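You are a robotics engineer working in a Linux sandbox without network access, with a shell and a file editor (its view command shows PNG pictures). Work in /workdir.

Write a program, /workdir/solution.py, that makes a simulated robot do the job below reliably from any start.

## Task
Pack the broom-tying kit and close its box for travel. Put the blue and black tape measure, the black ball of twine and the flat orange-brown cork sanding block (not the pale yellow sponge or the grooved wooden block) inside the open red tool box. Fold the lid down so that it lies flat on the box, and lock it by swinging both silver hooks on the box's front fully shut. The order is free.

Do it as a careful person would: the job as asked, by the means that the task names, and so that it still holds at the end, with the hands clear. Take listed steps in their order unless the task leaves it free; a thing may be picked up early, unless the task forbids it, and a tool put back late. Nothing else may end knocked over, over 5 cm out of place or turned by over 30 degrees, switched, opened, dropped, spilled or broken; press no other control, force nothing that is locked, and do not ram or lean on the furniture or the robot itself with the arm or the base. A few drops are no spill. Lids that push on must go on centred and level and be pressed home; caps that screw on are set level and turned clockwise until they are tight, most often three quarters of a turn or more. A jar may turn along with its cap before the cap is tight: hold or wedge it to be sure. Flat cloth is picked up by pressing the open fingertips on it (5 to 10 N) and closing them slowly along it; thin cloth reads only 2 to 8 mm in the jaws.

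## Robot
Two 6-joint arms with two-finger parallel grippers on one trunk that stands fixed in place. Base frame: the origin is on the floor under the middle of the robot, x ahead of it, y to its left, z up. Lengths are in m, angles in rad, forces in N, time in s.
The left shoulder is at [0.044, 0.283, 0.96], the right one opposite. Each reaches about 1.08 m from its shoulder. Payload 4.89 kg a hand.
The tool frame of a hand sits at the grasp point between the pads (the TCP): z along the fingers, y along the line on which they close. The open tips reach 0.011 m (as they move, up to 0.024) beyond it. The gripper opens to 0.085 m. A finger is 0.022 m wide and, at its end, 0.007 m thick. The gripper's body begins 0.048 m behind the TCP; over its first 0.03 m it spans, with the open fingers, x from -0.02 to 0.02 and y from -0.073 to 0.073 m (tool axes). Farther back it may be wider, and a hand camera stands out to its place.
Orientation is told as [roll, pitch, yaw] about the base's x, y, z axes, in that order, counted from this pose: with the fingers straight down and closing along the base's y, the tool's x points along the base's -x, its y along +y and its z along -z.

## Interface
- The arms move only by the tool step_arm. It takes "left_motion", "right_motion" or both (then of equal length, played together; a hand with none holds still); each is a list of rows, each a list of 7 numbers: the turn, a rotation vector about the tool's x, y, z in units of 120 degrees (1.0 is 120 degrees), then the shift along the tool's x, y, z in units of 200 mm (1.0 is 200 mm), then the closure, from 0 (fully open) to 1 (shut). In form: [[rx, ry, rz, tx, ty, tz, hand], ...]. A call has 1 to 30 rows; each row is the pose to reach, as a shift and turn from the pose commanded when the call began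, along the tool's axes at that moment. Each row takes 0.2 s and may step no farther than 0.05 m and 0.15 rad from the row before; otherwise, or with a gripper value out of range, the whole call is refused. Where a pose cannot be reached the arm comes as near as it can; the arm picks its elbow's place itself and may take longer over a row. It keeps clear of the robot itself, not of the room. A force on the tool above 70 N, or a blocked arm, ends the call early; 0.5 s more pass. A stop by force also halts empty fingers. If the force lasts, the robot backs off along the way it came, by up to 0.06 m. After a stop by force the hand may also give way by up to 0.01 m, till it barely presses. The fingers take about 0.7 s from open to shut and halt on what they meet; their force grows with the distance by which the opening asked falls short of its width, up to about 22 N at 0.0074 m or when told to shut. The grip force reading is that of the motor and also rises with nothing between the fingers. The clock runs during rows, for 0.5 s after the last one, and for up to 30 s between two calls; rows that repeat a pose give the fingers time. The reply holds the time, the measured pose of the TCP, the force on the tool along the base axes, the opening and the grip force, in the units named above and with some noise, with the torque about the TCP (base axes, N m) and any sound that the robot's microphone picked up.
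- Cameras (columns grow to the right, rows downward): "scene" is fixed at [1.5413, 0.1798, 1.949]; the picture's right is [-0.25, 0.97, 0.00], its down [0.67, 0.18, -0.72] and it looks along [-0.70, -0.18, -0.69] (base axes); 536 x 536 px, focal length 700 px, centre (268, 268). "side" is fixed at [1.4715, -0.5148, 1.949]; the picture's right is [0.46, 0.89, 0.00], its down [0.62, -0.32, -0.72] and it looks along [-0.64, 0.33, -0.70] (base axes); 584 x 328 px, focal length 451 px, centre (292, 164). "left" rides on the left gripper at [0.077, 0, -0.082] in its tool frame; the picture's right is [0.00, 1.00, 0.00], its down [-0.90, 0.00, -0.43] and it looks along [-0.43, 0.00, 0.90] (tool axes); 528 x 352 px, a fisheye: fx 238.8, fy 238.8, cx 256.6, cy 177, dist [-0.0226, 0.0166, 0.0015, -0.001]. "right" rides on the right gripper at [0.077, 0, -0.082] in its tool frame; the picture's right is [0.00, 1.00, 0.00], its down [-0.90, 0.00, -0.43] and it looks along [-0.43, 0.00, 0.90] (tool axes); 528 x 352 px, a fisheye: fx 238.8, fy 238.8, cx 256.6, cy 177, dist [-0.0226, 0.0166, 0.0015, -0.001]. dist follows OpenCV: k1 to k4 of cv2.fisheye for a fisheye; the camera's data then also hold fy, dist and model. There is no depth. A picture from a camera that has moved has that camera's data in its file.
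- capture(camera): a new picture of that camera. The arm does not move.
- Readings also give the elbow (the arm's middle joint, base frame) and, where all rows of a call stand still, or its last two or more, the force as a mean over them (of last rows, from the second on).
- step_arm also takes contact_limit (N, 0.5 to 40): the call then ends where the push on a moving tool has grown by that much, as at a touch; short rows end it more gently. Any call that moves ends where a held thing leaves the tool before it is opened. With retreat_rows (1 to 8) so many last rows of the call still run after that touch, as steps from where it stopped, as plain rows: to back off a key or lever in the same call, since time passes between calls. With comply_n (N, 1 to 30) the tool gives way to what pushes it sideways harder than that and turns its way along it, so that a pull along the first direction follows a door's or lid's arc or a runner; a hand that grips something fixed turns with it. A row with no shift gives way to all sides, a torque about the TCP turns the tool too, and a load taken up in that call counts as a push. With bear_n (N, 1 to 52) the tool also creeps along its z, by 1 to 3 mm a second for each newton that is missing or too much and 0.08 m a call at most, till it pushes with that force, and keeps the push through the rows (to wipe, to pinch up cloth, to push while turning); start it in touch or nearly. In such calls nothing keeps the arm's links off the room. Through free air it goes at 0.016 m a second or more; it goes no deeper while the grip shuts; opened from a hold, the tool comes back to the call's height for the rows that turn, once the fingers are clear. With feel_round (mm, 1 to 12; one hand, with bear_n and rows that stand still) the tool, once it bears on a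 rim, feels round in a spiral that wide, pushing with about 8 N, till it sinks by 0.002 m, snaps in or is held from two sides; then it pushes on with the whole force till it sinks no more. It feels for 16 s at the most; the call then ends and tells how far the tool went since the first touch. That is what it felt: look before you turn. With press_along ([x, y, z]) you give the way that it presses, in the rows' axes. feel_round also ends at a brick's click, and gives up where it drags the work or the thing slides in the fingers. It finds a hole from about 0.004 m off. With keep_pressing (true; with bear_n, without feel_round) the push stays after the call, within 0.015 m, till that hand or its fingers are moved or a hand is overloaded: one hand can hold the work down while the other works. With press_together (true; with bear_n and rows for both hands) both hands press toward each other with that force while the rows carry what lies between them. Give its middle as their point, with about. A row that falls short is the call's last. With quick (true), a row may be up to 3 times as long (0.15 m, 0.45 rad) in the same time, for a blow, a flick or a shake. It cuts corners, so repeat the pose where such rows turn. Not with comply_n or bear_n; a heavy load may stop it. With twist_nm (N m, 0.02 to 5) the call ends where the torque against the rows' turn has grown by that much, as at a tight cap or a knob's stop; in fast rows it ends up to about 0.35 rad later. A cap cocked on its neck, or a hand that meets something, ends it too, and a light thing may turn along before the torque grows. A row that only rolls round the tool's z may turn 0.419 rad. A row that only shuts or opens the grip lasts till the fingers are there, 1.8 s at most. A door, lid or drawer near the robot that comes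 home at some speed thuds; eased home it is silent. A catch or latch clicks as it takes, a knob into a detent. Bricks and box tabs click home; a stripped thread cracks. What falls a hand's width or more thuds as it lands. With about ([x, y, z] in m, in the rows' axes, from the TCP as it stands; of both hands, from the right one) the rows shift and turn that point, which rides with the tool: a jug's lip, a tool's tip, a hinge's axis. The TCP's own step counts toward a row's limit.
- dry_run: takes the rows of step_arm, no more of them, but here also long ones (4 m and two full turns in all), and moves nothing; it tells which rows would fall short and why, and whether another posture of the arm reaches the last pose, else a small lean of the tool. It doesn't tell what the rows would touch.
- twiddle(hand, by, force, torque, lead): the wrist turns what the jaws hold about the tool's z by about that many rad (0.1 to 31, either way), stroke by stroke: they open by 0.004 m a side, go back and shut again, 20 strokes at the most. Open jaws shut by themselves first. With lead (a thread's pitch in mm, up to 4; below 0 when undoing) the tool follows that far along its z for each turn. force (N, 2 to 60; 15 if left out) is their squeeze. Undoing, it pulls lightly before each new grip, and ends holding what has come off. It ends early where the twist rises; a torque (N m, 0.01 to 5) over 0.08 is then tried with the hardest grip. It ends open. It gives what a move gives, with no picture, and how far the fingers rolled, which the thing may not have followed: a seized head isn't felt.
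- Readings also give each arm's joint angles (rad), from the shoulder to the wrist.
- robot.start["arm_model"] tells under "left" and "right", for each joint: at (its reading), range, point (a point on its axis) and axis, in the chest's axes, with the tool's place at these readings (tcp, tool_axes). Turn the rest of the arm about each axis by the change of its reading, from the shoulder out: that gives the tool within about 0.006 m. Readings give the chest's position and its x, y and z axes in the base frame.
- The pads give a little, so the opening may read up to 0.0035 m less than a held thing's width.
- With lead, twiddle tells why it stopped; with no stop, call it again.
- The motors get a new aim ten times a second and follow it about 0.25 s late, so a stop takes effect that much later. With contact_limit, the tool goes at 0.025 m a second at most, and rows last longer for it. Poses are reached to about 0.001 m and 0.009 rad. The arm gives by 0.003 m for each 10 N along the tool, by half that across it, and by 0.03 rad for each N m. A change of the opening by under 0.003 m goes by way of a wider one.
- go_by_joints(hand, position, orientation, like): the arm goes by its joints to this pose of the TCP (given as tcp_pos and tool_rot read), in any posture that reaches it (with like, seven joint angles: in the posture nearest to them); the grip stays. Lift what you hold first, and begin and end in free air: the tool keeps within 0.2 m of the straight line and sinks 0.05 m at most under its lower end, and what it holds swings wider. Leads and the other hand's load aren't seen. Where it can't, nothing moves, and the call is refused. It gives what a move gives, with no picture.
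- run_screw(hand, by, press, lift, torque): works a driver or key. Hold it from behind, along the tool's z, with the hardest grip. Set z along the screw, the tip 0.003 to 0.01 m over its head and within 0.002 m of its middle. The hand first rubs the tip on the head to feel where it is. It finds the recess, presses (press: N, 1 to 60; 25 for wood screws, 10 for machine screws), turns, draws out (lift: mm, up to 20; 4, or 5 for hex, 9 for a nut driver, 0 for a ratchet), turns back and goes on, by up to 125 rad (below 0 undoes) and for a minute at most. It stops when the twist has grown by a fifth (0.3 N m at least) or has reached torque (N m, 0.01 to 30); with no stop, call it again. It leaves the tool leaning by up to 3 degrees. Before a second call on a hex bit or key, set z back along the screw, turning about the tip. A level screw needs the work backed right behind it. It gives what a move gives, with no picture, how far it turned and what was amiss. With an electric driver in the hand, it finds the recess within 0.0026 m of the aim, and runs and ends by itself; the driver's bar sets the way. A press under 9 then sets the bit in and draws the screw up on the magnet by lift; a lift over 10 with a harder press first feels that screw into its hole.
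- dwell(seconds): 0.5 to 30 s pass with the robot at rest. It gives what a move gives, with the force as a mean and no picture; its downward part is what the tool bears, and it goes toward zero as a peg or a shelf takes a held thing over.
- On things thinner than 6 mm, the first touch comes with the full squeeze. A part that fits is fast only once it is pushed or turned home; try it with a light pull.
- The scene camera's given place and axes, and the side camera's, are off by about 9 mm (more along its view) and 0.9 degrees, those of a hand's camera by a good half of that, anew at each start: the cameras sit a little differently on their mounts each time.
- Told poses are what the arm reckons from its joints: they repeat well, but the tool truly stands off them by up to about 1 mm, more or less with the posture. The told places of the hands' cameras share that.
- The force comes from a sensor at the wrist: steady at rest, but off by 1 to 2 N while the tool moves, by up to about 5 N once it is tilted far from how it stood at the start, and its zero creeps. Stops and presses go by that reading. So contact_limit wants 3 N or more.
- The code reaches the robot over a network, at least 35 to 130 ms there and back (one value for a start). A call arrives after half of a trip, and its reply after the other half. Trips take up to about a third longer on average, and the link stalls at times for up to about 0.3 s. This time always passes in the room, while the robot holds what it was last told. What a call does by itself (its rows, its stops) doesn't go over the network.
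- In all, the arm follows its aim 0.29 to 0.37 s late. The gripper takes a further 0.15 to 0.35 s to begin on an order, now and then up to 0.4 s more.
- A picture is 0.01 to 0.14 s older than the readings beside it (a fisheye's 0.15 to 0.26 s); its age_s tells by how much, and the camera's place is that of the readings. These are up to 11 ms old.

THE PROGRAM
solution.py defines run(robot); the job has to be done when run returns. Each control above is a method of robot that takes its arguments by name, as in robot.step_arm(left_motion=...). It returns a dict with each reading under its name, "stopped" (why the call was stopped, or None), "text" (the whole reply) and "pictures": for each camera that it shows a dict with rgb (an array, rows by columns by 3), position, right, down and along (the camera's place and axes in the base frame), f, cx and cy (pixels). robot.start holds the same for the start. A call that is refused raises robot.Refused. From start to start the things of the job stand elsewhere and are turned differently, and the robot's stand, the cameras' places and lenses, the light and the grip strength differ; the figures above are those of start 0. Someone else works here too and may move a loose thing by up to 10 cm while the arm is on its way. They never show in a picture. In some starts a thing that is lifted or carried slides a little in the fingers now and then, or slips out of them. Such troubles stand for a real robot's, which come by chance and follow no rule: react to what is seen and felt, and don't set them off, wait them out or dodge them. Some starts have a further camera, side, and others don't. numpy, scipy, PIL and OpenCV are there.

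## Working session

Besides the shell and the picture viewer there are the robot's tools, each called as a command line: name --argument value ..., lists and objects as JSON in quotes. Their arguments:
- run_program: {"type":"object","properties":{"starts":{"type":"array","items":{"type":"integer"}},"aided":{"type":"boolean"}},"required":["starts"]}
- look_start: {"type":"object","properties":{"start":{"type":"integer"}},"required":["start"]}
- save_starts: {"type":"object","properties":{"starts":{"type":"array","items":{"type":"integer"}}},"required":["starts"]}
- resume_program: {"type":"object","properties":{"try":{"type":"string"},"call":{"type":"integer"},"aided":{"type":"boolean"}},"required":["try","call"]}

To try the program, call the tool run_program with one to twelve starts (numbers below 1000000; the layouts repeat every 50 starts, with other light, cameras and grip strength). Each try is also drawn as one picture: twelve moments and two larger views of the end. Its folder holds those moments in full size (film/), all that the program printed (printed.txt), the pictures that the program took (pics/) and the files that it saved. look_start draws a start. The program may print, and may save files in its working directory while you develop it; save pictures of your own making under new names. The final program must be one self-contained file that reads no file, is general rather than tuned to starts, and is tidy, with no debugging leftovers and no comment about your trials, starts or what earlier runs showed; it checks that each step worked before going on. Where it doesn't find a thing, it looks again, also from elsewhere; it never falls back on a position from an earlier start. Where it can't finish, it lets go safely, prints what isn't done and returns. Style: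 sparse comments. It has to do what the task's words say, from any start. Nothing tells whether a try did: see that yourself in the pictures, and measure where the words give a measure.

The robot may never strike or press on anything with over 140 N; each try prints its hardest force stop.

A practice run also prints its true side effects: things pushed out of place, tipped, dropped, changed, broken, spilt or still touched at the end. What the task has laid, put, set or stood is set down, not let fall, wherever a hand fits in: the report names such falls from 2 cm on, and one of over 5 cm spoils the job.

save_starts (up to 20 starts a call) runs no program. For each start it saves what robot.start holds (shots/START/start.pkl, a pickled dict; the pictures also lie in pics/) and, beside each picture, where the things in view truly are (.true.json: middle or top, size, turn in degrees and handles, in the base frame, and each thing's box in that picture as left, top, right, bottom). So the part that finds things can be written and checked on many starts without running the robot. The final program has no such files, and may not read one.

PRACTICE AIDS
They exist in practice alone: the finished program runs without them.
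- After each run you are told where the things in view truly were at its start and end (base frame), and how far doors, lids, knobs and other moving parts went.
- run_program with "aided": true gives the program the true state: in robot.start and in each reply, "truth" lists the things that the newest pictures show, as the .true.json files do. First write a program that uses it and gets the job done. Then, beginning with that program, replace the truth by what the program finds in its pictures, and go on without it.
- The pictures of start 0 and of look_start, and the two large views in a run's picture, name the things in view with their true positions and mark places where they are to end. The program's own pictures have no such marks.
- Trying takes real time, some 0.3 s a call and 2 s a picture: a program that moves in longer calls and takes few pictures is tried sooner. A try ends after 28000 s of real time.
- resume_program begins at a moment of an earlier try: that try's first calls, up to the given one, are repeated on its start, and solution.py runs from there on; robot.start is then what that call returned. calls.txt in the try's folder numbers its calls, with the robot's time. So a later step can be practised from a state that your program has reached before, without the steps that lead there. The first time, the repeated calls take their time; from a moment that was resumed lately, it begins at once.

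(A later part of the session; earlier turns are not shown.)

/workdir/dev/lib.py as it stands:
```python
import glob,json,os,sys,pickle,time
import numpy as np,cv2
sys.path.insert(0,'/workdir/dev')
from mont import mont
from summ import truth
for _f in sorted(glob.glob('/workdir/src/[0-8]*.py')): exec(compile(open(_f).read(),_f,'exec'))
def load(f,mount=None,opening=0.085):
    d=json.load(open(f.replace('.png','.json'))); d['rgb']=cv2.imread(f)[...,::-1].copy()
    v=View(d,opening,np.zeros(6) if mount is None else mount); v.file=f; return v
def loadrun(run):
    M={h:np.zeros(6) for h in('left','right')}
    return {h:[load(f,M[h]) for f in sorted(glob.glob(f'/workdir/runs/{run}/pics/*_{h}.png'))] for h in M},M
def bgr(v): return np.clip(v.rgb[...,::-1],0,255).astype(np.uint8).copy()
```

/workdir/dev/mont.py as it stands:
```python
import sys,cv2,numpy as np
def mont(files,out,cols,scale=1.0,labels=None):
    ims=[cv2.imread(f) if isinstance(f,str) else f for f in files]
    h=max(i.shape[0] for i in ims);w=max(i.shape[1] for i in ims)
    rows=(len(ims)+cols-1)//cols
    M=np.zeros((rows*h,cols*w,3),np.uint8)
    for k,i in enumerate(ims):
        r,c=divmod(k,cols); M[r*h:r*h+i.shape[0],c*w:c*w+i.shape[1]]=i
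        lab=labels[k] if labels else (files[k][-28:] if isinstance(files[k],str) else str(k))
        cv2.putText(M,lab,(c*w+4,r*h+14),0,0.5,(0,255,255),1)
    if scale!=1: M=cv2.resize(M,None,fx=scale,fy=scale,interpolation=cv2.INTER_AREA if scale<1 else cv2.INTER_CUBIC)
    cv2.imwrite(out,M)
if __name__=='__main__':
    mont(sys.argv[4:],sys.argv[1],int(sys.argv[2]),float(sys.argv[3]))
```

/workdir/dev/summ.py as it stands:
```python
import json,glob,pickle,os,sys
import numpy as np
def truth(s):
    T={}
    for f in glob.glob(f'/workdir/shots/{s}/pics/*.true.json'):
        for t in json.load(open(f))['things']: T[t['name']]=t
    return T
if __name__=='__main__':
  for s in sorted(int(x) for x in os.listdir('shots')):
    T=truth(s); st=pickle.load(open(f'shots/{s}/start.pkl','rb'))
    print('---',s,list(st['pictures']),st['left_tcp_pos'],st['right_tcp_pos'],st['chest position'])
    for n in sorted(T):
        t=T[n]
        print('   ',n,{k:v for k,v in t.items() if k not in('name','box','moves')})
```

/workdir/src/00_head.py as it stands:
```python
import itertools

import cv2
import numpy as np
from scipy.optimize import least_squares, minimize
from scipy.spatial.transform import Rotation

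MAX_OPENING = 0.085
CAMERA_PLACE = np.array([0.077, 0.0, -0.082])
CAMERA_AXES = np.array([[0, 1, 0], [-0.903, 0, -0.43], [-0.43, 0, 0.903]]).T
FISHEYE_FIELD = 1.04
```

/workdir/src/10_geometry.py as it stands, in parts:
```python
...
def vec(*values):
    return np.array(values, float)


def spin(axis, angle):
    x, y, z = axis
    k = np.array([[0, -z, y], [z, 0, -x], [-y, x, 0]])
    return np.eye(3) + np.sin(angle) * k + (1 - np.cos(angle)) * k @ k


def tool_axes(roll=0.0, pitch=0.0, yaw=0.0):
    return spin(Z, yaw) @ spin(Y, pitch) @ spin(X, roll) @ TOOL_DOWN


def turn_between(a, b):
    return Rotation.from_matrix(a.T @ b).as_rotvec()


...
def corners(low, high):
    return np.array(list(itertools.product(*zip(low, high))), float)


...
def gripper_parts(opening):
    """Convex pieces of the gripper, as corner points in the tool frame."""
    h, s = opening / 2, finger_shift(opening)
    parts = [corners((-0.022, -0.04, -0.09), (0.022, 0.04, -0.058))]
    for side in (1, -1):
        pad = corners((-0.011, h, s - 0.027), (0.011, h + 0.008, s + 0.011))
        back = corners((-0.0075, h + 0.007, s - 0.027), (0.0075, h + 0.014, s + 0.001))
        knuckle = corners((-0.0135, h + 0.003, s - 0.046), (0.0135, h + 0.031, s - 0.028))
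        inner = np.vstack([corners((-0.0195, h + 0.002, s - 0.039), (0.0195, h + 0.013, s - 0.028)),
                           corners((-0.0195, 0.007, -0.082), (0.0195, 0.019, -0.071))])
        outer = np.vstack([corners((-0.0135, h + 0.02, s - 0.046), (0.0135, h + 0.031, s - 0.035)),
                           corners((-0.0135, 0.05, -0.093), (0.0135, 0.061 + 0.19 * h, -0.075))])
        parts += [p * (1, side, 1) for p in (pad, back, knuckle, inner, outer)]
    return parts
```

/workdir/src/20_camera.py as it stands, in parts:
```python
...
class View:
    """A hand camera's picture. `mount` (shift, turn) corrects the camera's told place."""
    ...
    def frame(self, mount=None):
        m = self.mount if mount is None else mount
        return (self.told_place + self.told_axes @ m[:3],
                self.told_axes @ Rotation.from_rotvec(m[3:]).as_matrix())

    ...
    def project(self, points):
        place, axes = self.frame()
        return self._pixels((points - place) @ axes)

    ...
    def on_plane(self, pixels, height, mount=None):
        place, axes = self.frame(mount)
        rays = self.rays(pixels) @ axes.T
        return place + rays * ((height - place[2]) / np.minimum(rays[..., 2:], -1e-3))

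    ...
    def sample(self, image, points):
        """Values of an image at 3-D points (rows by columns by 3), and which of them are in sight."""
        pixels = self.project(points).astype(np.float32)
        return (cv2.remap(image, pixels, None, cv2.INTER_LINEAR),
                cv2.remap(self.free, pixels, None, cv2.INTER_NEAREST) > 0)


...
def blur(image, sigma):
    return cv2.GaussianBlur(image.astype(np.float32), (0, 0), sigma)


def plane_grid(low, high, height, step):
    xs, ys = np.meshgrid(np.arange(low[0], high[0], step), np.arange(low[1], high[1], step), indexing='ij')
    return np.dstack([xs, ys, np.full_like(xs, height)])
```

View /workdir/view/a.png

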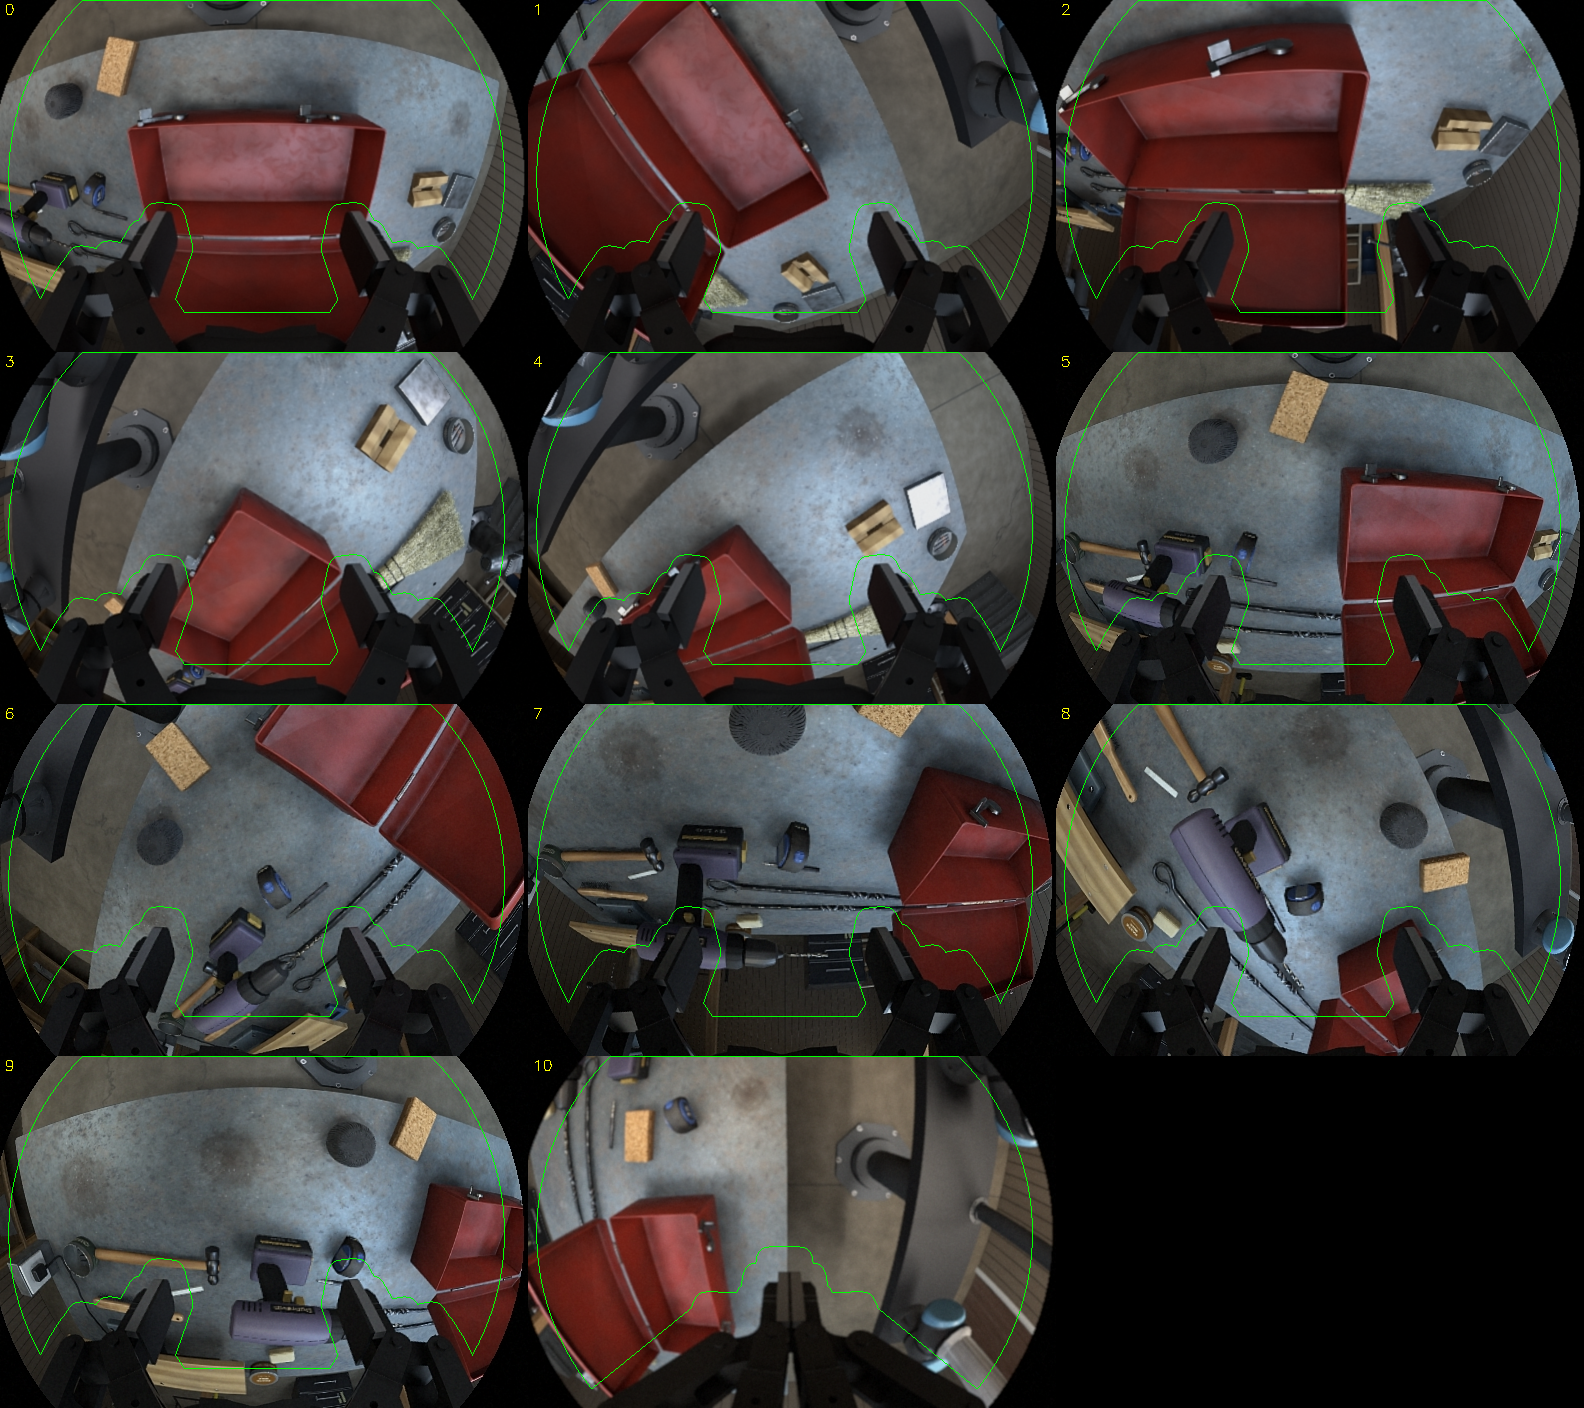

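```bash
cd /workdir; cat > src/25_calib.py <<'E'
# ---------------------------------------------------------------- calibration on the bench's texture

def bench_texture(view, grid):
    """The picture's fine grain as seen from above, and where it shows a dull surface from near enough."""
    rgb = blur(view.rgb, 0.6) + 4
    dull = (rgb.max(2) / rgb.min(2) < 1.7) & (rgb.mean(2) > 30)
    both, seen = view.sample(np.dstack([np.log(rgb.mean(2)), dull]).astype(np.float32), grid)
    offset = view.frame()[0] - grid
    seen &= (both[..., 1] > 0.5) & (np.hypot(offset[..., 0], offset[..., 1]) < 1.3 * offset[..., 2])
    grain = blur(both[..., 0], 0.8) - blur(both[..., 0], 4)
    return np.clip(grain, -0.06, 0.06) * seen, seen


def bench_height(a, b, region):
    """The height at which two pictures agree best."""
    def agreement(height):
        grid = plane_grid(*region, height, 0.005)
        (ga, sa), (gb, sb) = bench_texture(a, grid), bench_texture(b, grid)
        both = sa & sb
        return (ga * gb).sum() / (np.sqrt((ga[both] ** 2).sum() * (gb[both] ** 2).sum()) + 0.5)
    heights = np.arange(0.65, 1.0, 0.005)
    return heights[np.argmax([agreement(h) for h in heights])]


def bench_matches(views, region, height, reach):
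    """For each pair of pictures, the pixels that show the same patches of the bench."""
    step, half = 0.002, 12
    grid = plane_grid(*region, height, step)
    maps = [bench_texture(v, grid) for v in views]
    clear = [cv2.blur(seen.astype(np.float32), (2 * half + 1,) * 2) > 0.97 for _, seen in maps]
    edge, found = half + reach, []
    for a, b in itertools.combinations(range(len(views)), 2):
        points, shifts = [], []
        for i in range(edge, grid.shape[0] - edge, 16):
            for j in range(edge, grid.shape[1] - edge, 16):
                if not (clear[a][i, j] and clear[b][i, j]):
                    continue
                score = cv2.matchTemplate(maps[b][0][i - edge:i + edge + 1, j - edge:j + edge + 1],
                                          maps[a][0][i - half:i + half + 1, j - half:j + half + 1],
                                          cv2.TM_CCOEFF_NORMED)
                r, c = np.unravel_index(score.argmax(), score.shape)
                if score[r, c] < 0.5 or min(r, c) == 0 or max(r, c) == 2 * reach:
                    continue
                fine = [peak_offset(score[r - 1:r + 2, c]), peak_offset(score[r, c - 1:c + 2])]
                points.append(grid[i, j])
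                shifts.append(step * vec(r + fine[0] - reach, c + fine[1] - reach, 0))
        if len(points) >= 4:
            points = np.array(points)
            found.append((views[a], views[a].project(points), views[b], views[b].project(points + shifts)))
    return found


def peak_offset(three):
    return 0.5 * (three[0] - three[2]) / min(three[0] - 2 * three[1] + three[2], -1e-9)


def calibrate(views, mounts, region, height):
    """Corrects the cameras' mounts in place. Returns the bench's height and how many patches agree."""
    prior = np.tile([0.005] * 3 + [0.01] * 3, len(mounts))

    def mount_of(view, x):
        k = next(i for i, m in enumerate(mounts) if m is view.mount)
        return x[6 * k:6 * k + 6]

    def gaps(x, matches):
        return np.concatenate([a.on_plane(pa, x[-1], mount_of(a, x)) - b.on_plane(pb, x[-1], mount_of(b, x))
                               for a, pa, b, pb in matches])[:, :2]

    agreeing = 0
    for reach, scale in ((12, 0.002), (4, 0.0006)):
        matches = bench_matches(views, region, height, reach)
        if not matches:
            return height, 0
        x = least_squares(lambda x: np.r_[gaps(x, matches).ravel() / scale, x[:-1] / prior],
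                          np.r_[np.concatenate(mounts), height], loss='cauchy', x_scale=0.005).x
        for k, mount in enumerate(mounts):
            mount[:] = x[6 * k:6 * k + 6]
        height = x[-1]
        agreeing = int((np.linalg.norm(gaps(x, matches), axis=1) < 0.0012).sum())
        DBG.append((len(gaps(x, matches)), np.median(np.linalg.norm(gaps(x, matches), axis=1))))
    return height, agreeing
E
echo "DBG=[]" >> src/00_head.py
cat > dev/t_cal.py <<'E'
import sys; sys.path.insert(0,'/workdir/dev')
from lib import *
np.set_printoptions(precision=1,suppress=True,linewidth=200)
out={}
for s in (0,1,5,14,19,22,26,29,32,38):
    V,M=loadrun(f'004_start{s}')
    t=time.time()
    region=((0.35,-0.8),(1.0,0.8))
    h0=bench_height(V['right'][1],V['right'][5],region)
    h,n=calibrate(V['left']+V['right'],[M['left'],M['right']],region,h0)
    print(s,round(h0,3),round(h,4),n,[(a,round(b*1000,2)) for a,b in DBG[-2:]],M['left']*1000,M['right']*1000,round(time.time()-t,1))
    out[s]=(h,M)
pickle.dump(out,open('/workdir/dev/cal004.pkl','wb'))
E
python3 dev/t_cal.py
```

```text
0 0.87 0.8605 2135 [(4174, np.float64(1.29)), (3886, np.float64(1.1))] [  2.9  -2.6 -10.9   0.4   7.4  10.6] [-1.6 -4.   3.3  0.4 -1.8  6. ] 15.2
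1 0.865 0.8604 1528 [(3360, np.float64(1.37)), (3090, np.float64(1.21))] [-2.3  3.8 -4.   0.7  6.5 -1.2] [ 0.4  0.2 -0.6  9.7  0.5  6.1] 12.6
5 0.86 0.8602 2139 [(3800, np.float64(1.2)), (4009, np.float64(1.12))] [ -3.4  -1.9  -6.7  -7.4 -15.4  -3.3] [-3.9 -1.8 -8.9 10.   9.5  2.2] 13.9
14 0.87 0.8615 1729 [(3799, np.float64(1.42)), (3493, np.float64(1.21))] [ 0.7 -2.7  3.5  6.7  4.8  0.2] [-1.7  2.2  8.4  6.5 -2.9  2.2] 13.9
19 0.86 0.8599 2602 [(3956, np.float64(0.96)), (3868, np.float64(0.89))] [ 0.7  4.2 -6.5  5.7 11.4  3.2] [ 0.4  3.9  0.5 -3.2  6.1 -5.9] 13.2
22 0.865 0.8611 2619 [(4421, np.float64(1.09)), (4361, np.float64(0.99))] [ 2.7  2.2 -2.7  1.5 -4.1 -5.2] [ 5.  -2.4 -1.7 -1.7 -3.   0.1] 13.4
26 0.875 0.8608 1790 [(3245, np.float64(1.36)), (3588, np.float64(1.2))] [-0.8  3.8 -1.2 -5.3  0.5 -1.5] [ 0.4  0.2  2.7  3.1 -2.   4.3] 13.0
29 0.865 0.8592 1796 [(4203, np.float64(1.46)), (4124, np.float64(1.35))] [-1.2  2.3  3.6  6.1 -1.3 -2.3] [ 5.8 -3.1  3.1  8.6 11.8 -5.1] 13.9
32 0.865 0.8608 2015 [(3784, np.float64(1.21)), (3749, np.float64(1.13))] [-7.6  0.5 -0.1 -3.6 -7.2  3.4] [ 2.  -0.4  1.  -8.9 -6.  -8. ] 12.6
38 0.87 0.8598 2580 [(4082, np.float64(1.07)), (4129, np.float64(0.96))] [ 4.1 -2.9 -5.2  8.   5.9  4.7] [-3.  -4.7  9.4 -4.6  2.8  4.7] 13.9
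```

```bash
cd /workdir; cat >> dev/lib.py <<'E'
def wire(im,v,pts,col=(0,255,0),k=1,off=(0,0)):
    # pts: 8 corners from corners()
    for a in range(8):
        for b in (1,2,4):
            if a&b: continue
            line(im,v,pts[a],pts[a|b],col,k,off)
def line(im,v,a,b,col=(0,255,0),k=1,off=(0,0)):
    p=(v.project(np.linspace(a,b,12))-off+0.5)*k-0.5
    cv2.polylines(im,[np.round(p*8).astype(np.int32)],False,col,1,cv2.LINE_AA,3)
def crop(v,c,w,h,k,gain=1):
    p=np.round(v.project(np.array(c,float))).astype(int)-(w//2,h//2)
    im=cv2.warpAffine(np.clip(bgr(v)*float(gain),0,255).astype(np.uint8),np.array([[1,0,-p[0]],[0,1,-p[1]]],float),(w,h))
    return cv2.resize(im,None,fx=k,fy=k,interpolation=cv2.INTER_CUBIC),p
E
cat > /tmp/t.py <<'E'
import sys; sys.path.insert(0,'/workdir/dev')
from lib import *
h,M=pickle.load(open('/workdir/dev/cal004.pkl','rb'))[0]
P='/workdir/runs/003_start0/pics/'
L=lambda n:load(P+n+'.png',M[n.split('_')[1]])
def lid(p,a): return p@spin(Y,a).T+(0.852,0.15,0.98)
def hook(p,a,y): return p@spin(X,a).T+(0.644,y,0.945)
def draw(im,v,k,off):
    wire(im,v,corners((0.65,-0.05,0.86),(0.85,0.35,0.98)),k=k,off=off)
    wire(im,v,lid(corners((-0.202,-0.2,0),(-0.002,0.2,0.04)),np.radians(105)),(255,255,0),k=k,off=off)
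    for y in (0.27,0.03):
        wire(im,v,hook(corners((-0.002,-0.005,0),(0.002,0.005,0.064)),np.radians(60),y),(0,255,255),k=k,off=off)
        wire(im,v,hook(corners((-0.022,0.002,0.044),(-0.002,0.005,0.062)),np.radians(60),y),(255,0,255),k=k,off=off)
ims=[]
for n,c,w,hh,k in [('008_left',(0.644,0.24,0.96),130,100,4),('012_left',(0.644,0.0,0.96),130,100,4),('015_left',(0.644,0.0,0.96),130,100,4),('005_left',(0.644,0.24,0.96),130,100,4),('029_right',(0.644,0.0,0.96),130,100,4),('010_left',(0.644,0.24,0.96),130,100,4),('017_left',(0.78,0.15,1.0),260,260,2),('045_right',(0.8,0.15,1.0),260,260,2),('015_left',(0.85,0.15,1.0),520,350,1)]:
    v=L(n); im,off=crop(v,c,w,hh,k,1.5); draw(im,v,k,off); ims.append(im)
mont(ims[:6],'/workdir/view/a.png',3);mont(ims[6:],'/workdir/view/b.png',3)
E
python3 /tmp/t.py
```

```text
(no output)
```

View /workdir/view/a.png

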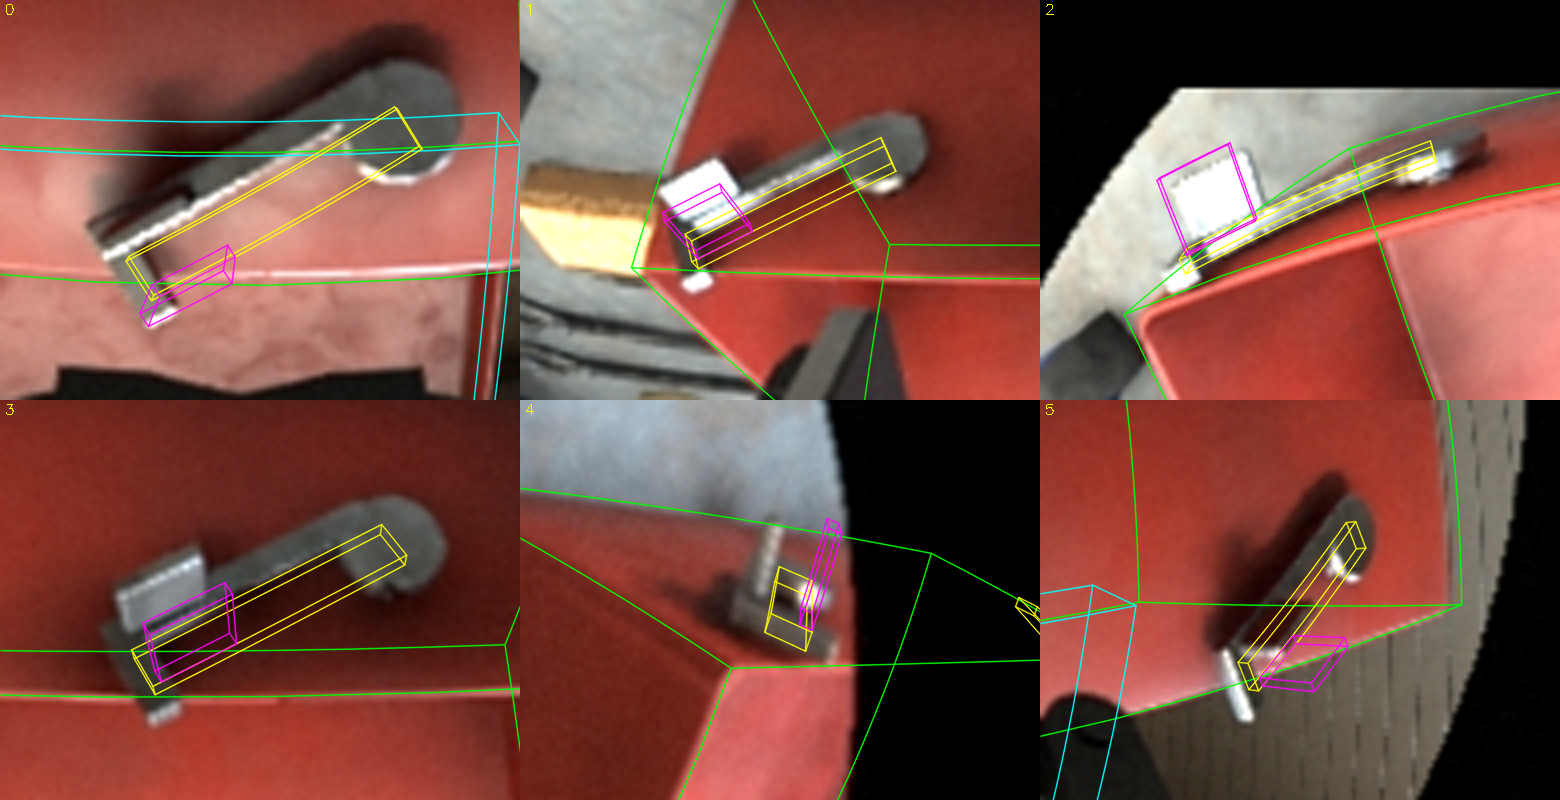

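View /workdir/view/b.png

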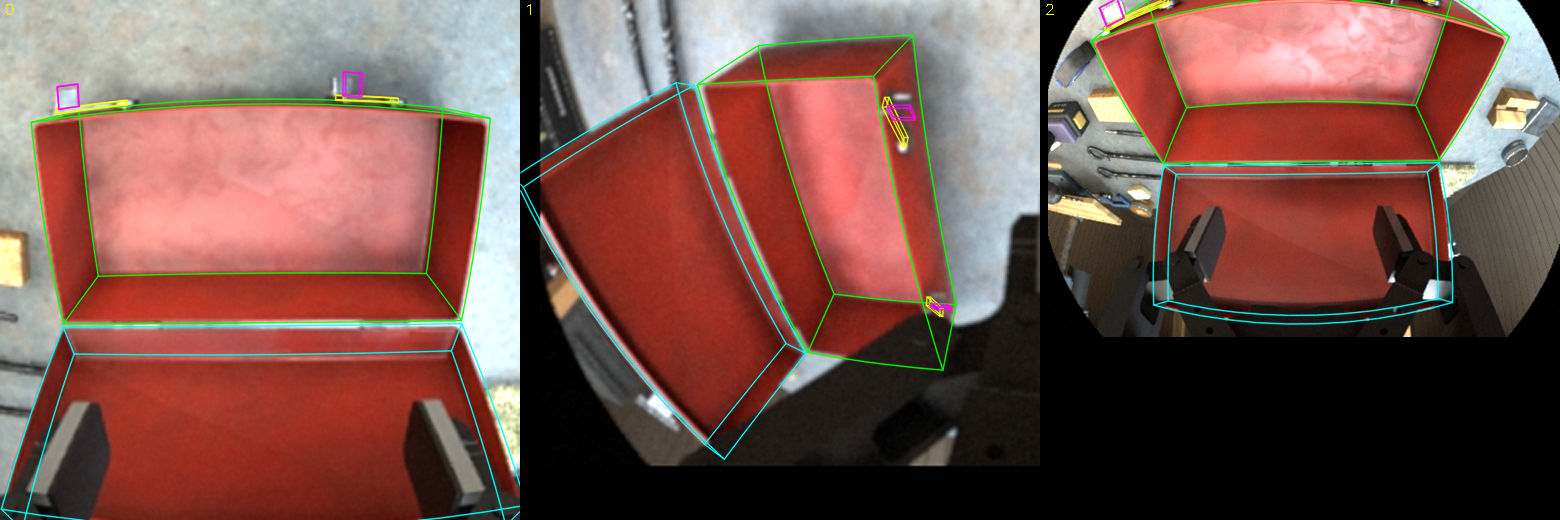

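```bash
cd /workdir; cat > src/50_arm.py <<'E'
# ---------------------------------------------------------------- arms

class Chain:
    """Kinematics of one arm, from the robot's own arm model."""
    JOINTS = [0, 1, 3, 4, 5, 6]

    def __init__(self, model, chest):
        self.at, self.limits, self.points, self.axes = (
            np.array(model[key], float)[self.JOINTS] for key in ('at', 'range', 'point', 'axis'))
        self.points += chest
        self.axes /= np.linalg.norm(self.axes, axis=1, keepdims=True)
        self.tcp = np.array(model['tcp']) + chest
        self.tool = Rotation.from_matrix(np.array(model['tool_axes']).T).as_matrix()

    def forward(self, q):
        turn, shift, points, axes = np.eye(3), np.zeros(3), [], []
        for point, axis, angle in zip(self.points, self.axes, q - self.at):
            points.append(turn @ point + shift)
            axes.append(turn @ axis)
            turn = turn @ spin(axis, angle)
            shift = points[-1] - turn @ point
        return turn @ self.tcp + shift, turn @ self.tool, np.array(points), np.array(axes)

    def inverse(self, pose, q):
        """Joint angles near q that reach the pose with some play at every joint, or None."""
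        low, high = self.limits[:, 0] + [.1, .1, .2, .1, .1, .1], self.limits[:, 1] - 0.1
        for _ in range(25):
            place, tool, points, axes = self.forward(q)
            error = np.r_[pose[0] - place, 0.3 * tool @ turn_between(tool, pose[1])]
            if np.abs(error).max() < 5e-4:
                return q
            jacobian = np.vstack([np.cross(axes, place - points).T, 0.3 * axes.T])
            change = jacobian.T @ np.linalg.solve(jacobian @ jacobian.T + 1e-4 * np.eye(6), error)
            q = np.clip(q + change / max(1, np.abs(change).max() / 0.5), low, high)
        return None


def interpolate(start, way, step, turn):
    poses = []
    for (p0, r0), (p1, r1) in zip([start] + way, way):
        swing = turn_between(r0, r1)
        n = max(1, int(np.ceil(max(np.linalg.norm(p1 - p0) / step, np.linalg.norm(swing) / turn))))
        poses += [(p0 + (p1 - p0) * k / n, r0 @ Rotation.from_rotvec(swing * k / n).as_matrix())
                  for k in range(1, n + 1)]
    return poses


class Hand:
    def __init__(self, robot, name):
        self.robot, self.name, self.reply = robot, name, robot.start
        self.chain = Chain(robot.start['arm_model'][name], np.array(robot.start['chest position']))
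        self.mount = np.zeros(6)
        self.closure = float(np.clip(1 - self.opening / MAX_OPENING, 0, 1))

    def reading(self, key):
        return np.array(self.reply[f'{self.name}_{key}'], float)

    @property
    def pose(self):
        return self.reading('tcp_pos'), tool_axes(*self.reading('tool_rot'))

    @property
    def joints(self):
        return self.reading('joint angles')[Chain.JOINTS]

    @property
    def opening(self):
        return float(self.reading('grip_width'))

    def play(self, poses, **options):
        """Runs through the poses, one a row. False if the arm was stopped or fell short."""
        place, axes = self.pose
        for i in range(0, len(poses), 30):
            part = poses[i:i + 30]
            rows = [np.r_[turn_between(axes, r) / np.radians(120), (p - place) @ axes / 0.2, self.closure].tolist()
                    for p, r in part]
            self.reply = self.robot.step_arm(**{self.name + '_motion': rows}, **options)
            TRACE(self, options)
            if self.reply['stopped'] or 'out of reach' in self.reply['text']:
                return False
            place, axes = part[-1]
        return True

    def move(self, way, step=0.035, turn=0.12, **options):
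        poses = interpolate(self.pose, list(way), step, turn)
        return self.play(poses + poses[-1:], **options)

    def set_opening(self, width, rows=3):
        self.closure = float(np.clip(1 - width / MAX_OPENING, 0, 1))
        self.play([self.pose] * rows)

    def look(self):
        return View(self.robot.capture(camera=self.name)['pictures'][self.name], self.opening, self.mount)
E
cat >> src/00_head.py <<'E'
def TRACE(hand, options):
    r = hand.reply
    extra = [l for l in r['text'].split('\n') if not l.startswith(('left_', 'right_', 'chest', 'clock')) and 'joints allow' not in l]
    print('   ', r['clock'], hand.name[0], r[hand.name + '_tcp_pos'], r[hand.name + '_tool_rot'], 'F', r[hand.name + '_ft_force'], 'w', r[hand.name + '_grip_width'], r[hand.name + '_grasp_force'], options or '', r['stopped'] or '', ' | '.join(extra))
E
cat > dev/mk.sh <<'E'
#!/bin/bash
cd /workdir; for f in src/[0-8]*.py $1; do cat $f; echo; echo; done > solution.py
E
chmod +x dev/mk.sh; cat > dev/e1.py <<'E'
def run(robot):
    L, R = Hand(robot, 'left'), Hand(robot, 'right')
    def T(h):
        return {t['name']: t for t in h.reply['truth']}
    def state(h):
        t = T(h); print('  lid', [t[k]['now'] for k in ('tool box lid', 'left tool box latch', 'right tool box latch') if k in t], t['tool box']['centre'], t['tool box']['yaw'])
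    R.move([(vec(0.45, -0.25, 1.15), tool_axes(0, -0.3, 0.8))])
    piv = np.array(T(L)['tool box lid']['pivot'])
    def lidpose(deg, depth=0.018, w=0.0225):
        th = np.radians(deg); a = np.radians(np.interp(deg, [0, 105], [50, 30]))
        Rm = spin(Y, -a) @ tool_axes(0, 0, np.pi / 2)
        return piv + spin(Y, th) @ vec(-0.202, 0, w) + depth * Rm[:, 2], Rm
    L.move([lidpose(105, -0.05)]); L.look()
    L.move([lidpose(105)], step=0.01, contact_limit=5); state(L)
    cur = 105
    for d in (90, 80, 70, 60, 50, 40, 30, 20):
        L.move([lidpose(x) for x in np.arange(cur - 2.5, d - 0.1, -2.5)]); state(L); cur = d
        if d in (80, 50, 20): R.look(); L.look()
    L.move([lidpose(15, 0.012), lidpose(12, 0.008)], step=0.005); state(L); R.look()
    L.move([lidpose(12, -0.05)], step=0.004); state(L); R.look()
E
dev/mk.sh dev/e1.py
```

```text
(no output)
```

run_program --starts '[0]' --aided true

```text
start 0: the program ran to its end; ended at 31 s after 22 calls; force stops 0; side effects: none; picture: runs/005_start0/film.png
truly, at the start (base frame, m): tape measure middle [0.7, -0.219, 0.893], turned -70.0 degrees; tool box middle [0.752, 0.15, 0.922], turned -90.0 degrees; ball of twine middle [0.611, -0.476, 0.895], turned 174.0 degrees; sanding block middle [0.811, -0.193, 0.875], turned -99.0 degrees; tool box lid middle [0.914, 0.15, 1.07], turned to 105.0 degrees (shut 0.0, open 105.0); left tool box latch middle [0.642, 0.242, 0.955], turned to 60.0 degrees (shut 0.0, open 60.0); right tool box latch middle [0.642, 0.002, 0.955], turned to 60.0 degrees (shut 0.0, open 60.0); drill chuck middle [0.827, -0.281, 1.058], turned to 0.0 degrees (shut 0.0, open 360.0)
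truly, at the end (base frame, m): tape measure middle [0.7, -0.219, 0.893], turned -70.0 degrees; tool box middle [0.752, 0.15, 0.922], turned -90.0 degrees; ball of twine middle [0.611, -0.476, 0.895], turned 174.0 degrees; sanding block middle [0.811, -0.193, 0.875], turned -99.0 degrees; tool box lid middle [0.914, 0.15, 1.07], turned to 105.0 degrees (shut 0.0, open 105.0); left tool box latch middle [0.642, 0.242, 0.955], turned to 60.0 degrees (shut 0.0, open 60.0); right tool box latch middle [0.642, 0.002, 0.955], turned to 60.0 degrees (shut 0.0, open 60.0); drill chuck middle [0.827, -0.281, 1.058], turned to 0.0 degrees (shut 0.0, open 360.0); drill direction switch middle [0.809, -0.379, 1.024], slid to 0.005 (shut -0.005, open 0.005); drill trigger middle [0.817, -0.357, 1.015], slid to -0.0 (shut 0.0, open 0.008); cordless drill middle [0.814, -0.38, 0.998], turned 82.0 degrees
truly, parts that move: tool box lid turns from 0 (shut) to 105 (open) degrees: 105 at the start, 105 to 105 on the way, 105 at the end; left tool box latch turns from 0 (shut) to 60 (open) degrees: 60 at the start, 60 to 60 on the way, 60 at the end; right tool box latch turns from 0 (shut) to 60 (open) degrees: 60 at the start, 60 to 60 on the way, 60 at the end; drill chuck turns from 0 (shut) to 360 (open) degrees: 0 at the start, 0 to 0 on the way, 0 at the end; drill direction switch slides from -5 (shut) to 5 (open) mm: 5 at the start, 5 to 5 on the way, 5 at the end; drill trigger slides from 0 (shut) to 8 (open) mm: -0 at the start, -0 to -0 on the way, -0 at the end
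    2.5 r [0.4502, -0.2503, 1.1501] [-0.002, -0.302, 0.799] F [-0.5, -0.3, -0.1] w 0.0851 0.0   
    6.3 l [0.9006, 0.1502, 1.2123] [-0.523, 0.0, 1.567] F [-1.2, -0.7, 0.2] w 0.0851 0.1   
    10.0 l [0.9352, 0.1499, 1.1542] [-0.523, 0.0, 1.576] F [-0.7, -1.0, 0.2] w 0.0851 0.0 {'contact_limit': 5}  
  lid [105.0, 60.0, 60.0] [0.752, 0.15, 0.922] -90.0
    12.2 l [0.8844, 0.1503, 1.1665] [-0.573, -0.002, 1.567] F [-0.3, -0.9, 0.0] w 0.0851 0.1   
  lid [105.0, 60.0, 60.0] [0.752, 0.15, 0.922] -90.0
    13.9 l [0.8493, 0.1501, 1.1676] [-0.608, 0.006, 1.574] F [-0.6, -1.0, -0.2] w 0.0851 0.0   
  lid [105.0, 60.0, 60.0] [0.752, 0.15, 0.922] -90.0
    15.8 l [0.8146, 0.1497, 1.163] [-0.642, -0.004, 1.573] F [-0.6, -1.0, 0.6] w 0.0851 0.1   
  lid [105.0, 60.0, 60.0] [0.752, 0.15, 0.922] -90.0
    17.5 l [0.7821, 0.1501, 1.1524] [-0.67, 0.0, 1.569] F [-0.5, -1.2, -0.3] w 0.0851 0.0   
  lid [105.0, 60.0, 60.0] [0.752, 0.15, 0.922] -90.0
    19.3 l [0.7513, 0.1502, 1.1355] [-0.707, 0.002, 1.567] F [-0.6, -1.5, 0.3] w 0.0851 0.1   
  lid [105.0, 60.0, 60.0] [0.752, 0.15, 0.922] -90.0
    21.1 l [0.7233, 0.15, 1.1137] [-0.742, -0.005, 1.576] F [-0.6, -1.5, 0.2] w 0.0851 0.0   
  lid [105.0, 60.0, 60.0] [0.752, 0.15, 0.922] -90.0
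    22.9 l [0.701, 0.1506, 1.0882] [-0.772, 0.007, 1.566] F [-0.9, -1.6, 0.5] w 0.0851 0.1   
  lid [105.0, 60.0, 60.0] [0.752, 0.15, 0.922] -90.0
    24.6 l [0.6831, 0.1495, 1.0576] [-0.803, -0.005, 1.572] F [-0.7, -1.7, 0.3] w 0.0851 0.1   
  lid [105.0, 60.0, 60.0] [0.752, 0.15, 0.922] -90.0
    26.9 l [0.6648, 0.1498, 1.038] [-0.838, 0.002, 1.571] F [-0.6, -1.4, 0.5] w 0.0851 0.1   
  lid [105.0, 60.0, 60.0] [0.752, 0.15, 0.922] -90.0
    30.9 l [0.6222, 0.1505, 1.0782] [-0.829, 0.004, 1.571] F [-0.3, -1.3, 0.3] w 0.0851 0.0   
  lid [105.0, 60.0, 60.0] [0.752, 0.15, 0.922] -90.0
```

```bash
cd /workdir; cat > dev/e1.py <<'E'
def run(robot):
    L, R = Hand(robot, 'left'), Hand(robot, 'right')
    def T(h):
        return {t['name']: t for t in h.reply['truth']}
    def state(h):
        t = T(h); print('  lid', [t[k]['now'] for k in ('tool box lid', 'left tool box latch', 'right tool box latch') if k in t], t['tool box']['centre'], t['tool box']['yaw'])
    R.move([(vec(0.45, -0.25, 1.15), tool_axes(0, -0.3, 0.8))])
    piv = np.array(T(L)['tool box lid']['pivot'])
    def lidpose(deg, depth=0.012, gap=0.0):
        th = np.radians(deg); a = np.radians(np.interp(deg, [0, 45, 105], [60, 45, 30]))
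        Rm = spin(Y, -a) @ tool_axes(0, 0, np.pi / 2)
        far = vec(np.cos(a), 0, np.sin(a))
        m = a + th - np.pi / 2
        return piv + spin(Y, th) @ vec(-0.202, 0, 0.045) + (depth + max(0, -np.tan(m)) * 0.085) * Rm[:, 2] - (0.0425 - gap) * far, Rm
    L.move([lidpose(105, -0.04, 0.008)]); L.look()
    L.move([lidpose(105, 0.02, 0.008)], step=0.01, contact_limit=5); state(L)
    cur = 105
    for d in (90, 80, 70, 60, 50, 40, 30):
        L.move([lidpose(x) for x in np.arange(cur - 2.5, d - 0.1, -2.5)]); state(L); cur = d
        L.move([lidpose(d + 3)]); state(L)
        if d in (80, 50, 30): R.look(); L.look()
    L.move([lidpose(33, -0.08)], step=0.004); state(L); R.look()
E
dev/mk.sh dev/e1.py
```

```text
(no output)
```

run_program --starts '[0]' --aided true

```text
start 0: the program ran to its end; ended at 36 s after 26 calls; force stops 0; side effects: none; picture: runs/006_start0/film.png
truly, at the start (base frame, m): tape measure middle [0.7, -0.219, 0.893], turned -70.0 degrees; tool box middle [0.752, 0.15, 0.922], turned -90.0 degrees; ball of twine middle [0.611, -0.476, 0.895], turned 174.0 degrees; sanding block middle [0.811, -0.193, 0.875], turned -99.0 degrees; tool box lid middle [0.914, 0.15, 1.07], turned to 105.0 degrees (shut 0.0, open 105.0); left tool box latch middle [0.642, 0.242, 0.955], turned to 60.0 degrees (shut 0.0, open 60.0); right tool box latch middle [0.642, 0.002, 0.955], turned to 60.0 degrees (shut 0.0, open 60.0); drill chuck middle [0.827, -0.281, 1.058], turned to 0.0 degrees (shut 0.0, open 360.0)
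truly, at the end (base frame, m): tape measure middle [0.7, -0.219, 0.893], turned -70.0 degrees; tool box middle [0.752, 0.15, 0.922], turned -90.0 degrees; ball of twine middle [0.611, -0.476, 0.895], turned 174.0 degrees; sanding block middle [0.811, -0.193, 0.875], turned -99.0 degrees; tool box lid middle [0.749, 0.15, 1.017], turned to -0.0 degrees (shut 0.0, open 105.0); left tool box latch middle [0.642, 0.242, 0.955], turned to 60.0 degrees (shut 0.0, open 60.0); right tool box latch middle [0.642, 0.002, 0.955], turned to 60.0 degrees (shut 0.0, open 60.0); drill chuck middle [0.827, -0.281, 1.058], turned to 0.0 degrees (shut 0.0, open 360.0); drill direction switch middle [0.809, -0.379, 1.024], slid to 0.005 (shut -0.005, open 0.005); drill trigger middle [0.817, -0.357, 1.015], slid to -0.0 (shut 0.0, open 0.008); cordless drill middle [0.814, -0.38, 0.998], turned 82.0 degrees
truly, parts that move: tool box lid turns from 0 (shut) to 105 (open) degrees: 105 at the start, -0 to 105 on the way, -0 at the end; left tool box latch turns from 0 (shut) to 60 (open) degrees: 60 at the start, 60 to 60 on the way, 60 at the end; right tool box latch turns from 0 (shut) to 60 (open) degrees: 60 at the start, 60 to 60 on the way, 60 at the end; drill chuck turns from 0 (shut) to 360 (open) degrees: 0 at the start, 0 to 0 on the way, 0 at the end; drill direction switch slides from -5 (shut) to 5 (open) mm: 5 at the start, 5 to 5 on the way, 5 at the end; drill trigger slides from 0 (shut) to 8 (open) mm: -0 at the start, -0 to -0 on the way, -0 at the end
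d; the commanded pose now lies on the row's line, as far along as the tool got stopped in row 8 (left hand): the force on the tool changed by as much as was asked; the commanded pose now lies on the row's line, as far along as the tool got
  lid [105.0, 60.0, 60.0] [0.752, 0.15, 0.922] -90.0
    12.0 l [0.8679, 0.15, 1.1493] [-0.597, -0.003, 1.573] F [1.6, -0.2, 3.7] w 0.0851 0.2   
  lid [90.4, 60.0, 60.0] [0.752, 0.15, 0.922] -90.0
    13.1 l [0.879, 0.1499, 1.1455] [-0.573, 0.005, 1.564] F [1.3, -1.3, 4.2] w 0.0851 0.1   
  lid [93.4, 60.0, 60.0] [0.752, 0.15, 0.922] -90.0
    14.8 l [0.8342, 0.1502, 1.1511] [-0.63, -0.007, 1.573] F [0.9, -1.8, 0.7] w 0.0851 0.1   
  lid [80.2, 60.0, 60.0] [0.752, 0.15, 0.922] -90.0
    16.0 l [0.8448, 0.1498, 1.1518] [-0.618, 0.004, 1.573] F [0.1, -1.3, 1.2] w 0.0851 0.1   
  lid [83.4, 60.0, 60.0] [0.752, 0.15, 0.922] -90.0
    17.9 l [0.7993, 0.1502, 1.1489] [-0.679, -0.004, 1.571] F [-0.6, -1.0, 0.2] w 0.0851 0.0   
  lid [70.1, 60.0, 60.0] [0.752, 0.15, 0.922] -90.0
    19.0 l [0.809, 0.1501, 1.1506] [-0.66, 0.002, 1.571] F [-0.5, -1.4, 0.3] w 0.0851 0.0   
  lid [70.1, 60.0, 60.0] [0.752, 0.15, 0.922] -90.0
    20.7 l [0.7665, 0.1499, 1.14] [-0.722, -0.001, 1.569] F [-1.7, -1.1, -1.5] w 0.0851 0.1   
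  lid [48.1, 60.0, 60.0] [0.752, 0.15, 0.922] -90.0
    21.9 l [0.7761, 0.1497, 1.1441] [-0.707, 0.003, 1.569] F [-2.2, -1.6, -1.4] w 0.0851 0.0   
  lid [51.0, 60.0, 60.0] [0.752, 0.15, 0.922] -90.0
    23.6 l [0.734, 0.1499, 1.1254] [-0.763, -0.003, 1.574] F [-1.9, -0.8, -2.0] w 0.0851 0.1   
  lid [38.2, 60.0, 60.0] [0.752, 0.15, 0.922] -90.0
    24.7 l [0.7432, 0.1506, 1.1307] [-0.749, 0.0, 1.574] F [-2.8, -1.9, -0.9] w 0.0851 0.2   
  lid [41.3, 60.0, 60.0] [0.752, 0.15, 0.922] -90.0
    26.6 l [0.7096, 0.1497, 1.1018] [-0.815, 0.002, 1.567] F [-1.4, -1.3, -2.2] w 0.0851 0.0   
  lid [28.3, 60.0, 60.0] [0.751, 0.15, 0.922] -90.0
    27.7 l [0.7153, 0.1498, 1.1106] [-0.8, 0.0, 1.567] F [-2.0, -2.5, -1.8] w 0.0851 0.1   
  lid [31.4, 60.0, 60.0] [0.751, 0.15, 0.922] -90.0
    29.5 l [0.6925, 0.1498, 1.0697] [-0.869, 0.0, 1.574] F [-3.0, -0.9, -2.2] w 0.0851 0.0   
  lid [17.6, 60.0, 60.0] [0.752, 0.15, 0.922] -90.0
    30.6 l [0.6968, 0.1497, 1.0803] [-0.857, 0.002, 1.573] F [-4.0, -1.5, -2.6] w 0.0851 0.4   
  lid [20.9, 60.0, 60.0] [0.752, 0.15, 0.922] -90.0
    36.3 l [0.629, 0.1503, 1.1407] [-0.855, 0.002, 1.573] F [-0.9, -1.7, 0.8] w 0.0851 0.1   heard: thud
  lid [-0.0, 60.0, 60.0] [0.752, 0.15, 0.922] -90.0
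```

```bash
cd /workdir; sed -i 's/corners((-0.022, -0.04, -0.09), (0.022, 0.04, -0.058))/corners((-0.022, -0.04, -0.09), (0.022, 0.04, -0.048))/' src/10_geometry.py; cat > dev/e1.py <<'E'
def run(robot):
    L, R = Hand(robot, 'left'), Hand(robot, 'right')
    def T(h):
        return {t['name']: t for t in h.reply['truth']}
    def state(h):
        t = T(h); print('  lid', [t[k]['now'] for k in ('tool box lid', 'left tool box latch', 'right tool box latch') if k in t], t['tool box']['centre'], t['tool box']['yaw'])
    R.move([(vec(0.45, -0.25, 1.15), tool_axes(0, -0.3, 0.8))])
    piv = np.array(T(L)['tool box lid']['pivot'])
    def lidpose(deg, side, e=0.019, gap=0.0):
        th = np.radians(deg); a = np.radians(np.interp(deg, [5, 50, 62, 105], [55, 40, 38, 27]))
        Rm = spin(Y, -a) @ tool_axes(0, 0, np.pi / 2)
        far = vec(np.cos(a), 0, np.sin(a))
        return piv + spin(Y, th) @ vec(-0.202, 0, 0.045 * (side > 0)) + (e - 0.011) * Rm[:, 2] - side * (0.0425 - gap) * far, Rm
    L.move([lidpose(105, 1, -0.03, 0.01)])
    L.move([lidpose(105, 1, 0.019, 0.01)], step=0.01, contact_limit=5); state(L)
    L.move([lidpose(x, 1) for x in np.arange(105, 61, -3)]); state(L)
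    L.move([lidpose(x, -1) for x in np.arange(48, 7, -3)]); state(L)
    L.move([lidpose(5, -1, 0.012), lidpose(3.6, -1, 0.007)], step=0.003); state(L); L.look()
    L.move([lidpose(0.5, -1, 0.0), lidpose(-1, -1, -0.004)], step=0.001); state(L); L.look()
    L.move([lidpose(0, -1, -0.05)]); state(L)
    L.move([(vec(0.5, 0.3, 1.15), tool_axes(0, -0.5, -0.3))]); L.look()
    for H, name in ((R, 'right'), (L, 'left')):
        pv = np.array(T(L)[name + ' tool box latch']['pivot'])
        def hookpose(deg, back=0.0, beta=np.radians(45)):
            S = spin(X, np.radians(deg)); Rm = S @ tool_axes(0, beta - np.pi / 2, 0)
            return pv + S @ vec(-0.010, -0.0115 - 0.0075, 0.05) - (0.024 + back) * Rm[:, 2], Rm
        H.set_opening(0)
        H.move([hookpose(69, 0.05)]); H.look()
        H.move([hookpose(69)], step=0.01, contact_limit=5); state(H); H.look()
        for a, b in ((69, 50), (50, 30), (30, 12)):
            H.move([hookpose(x) for x in np.linspace(a, b, 6)[1:]]); state(H)
        H.look()
        H.move([hookpose(x) for x in np.arange(11, -9, -1)], contact_limit=6); state(H); H.look()
        H.move([hookpose(8), hookpose(8, 0.06)]); state(H); H.look()
        H.move([(vec(0.45, 0.3 if H is L else -0.25, 1.15), tool_axes(0, -0.5, -0.3 if H is L else 0.7))]); H.look()
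E
dev/mk.sh dev/e1.py
```

```text
(no output)
```

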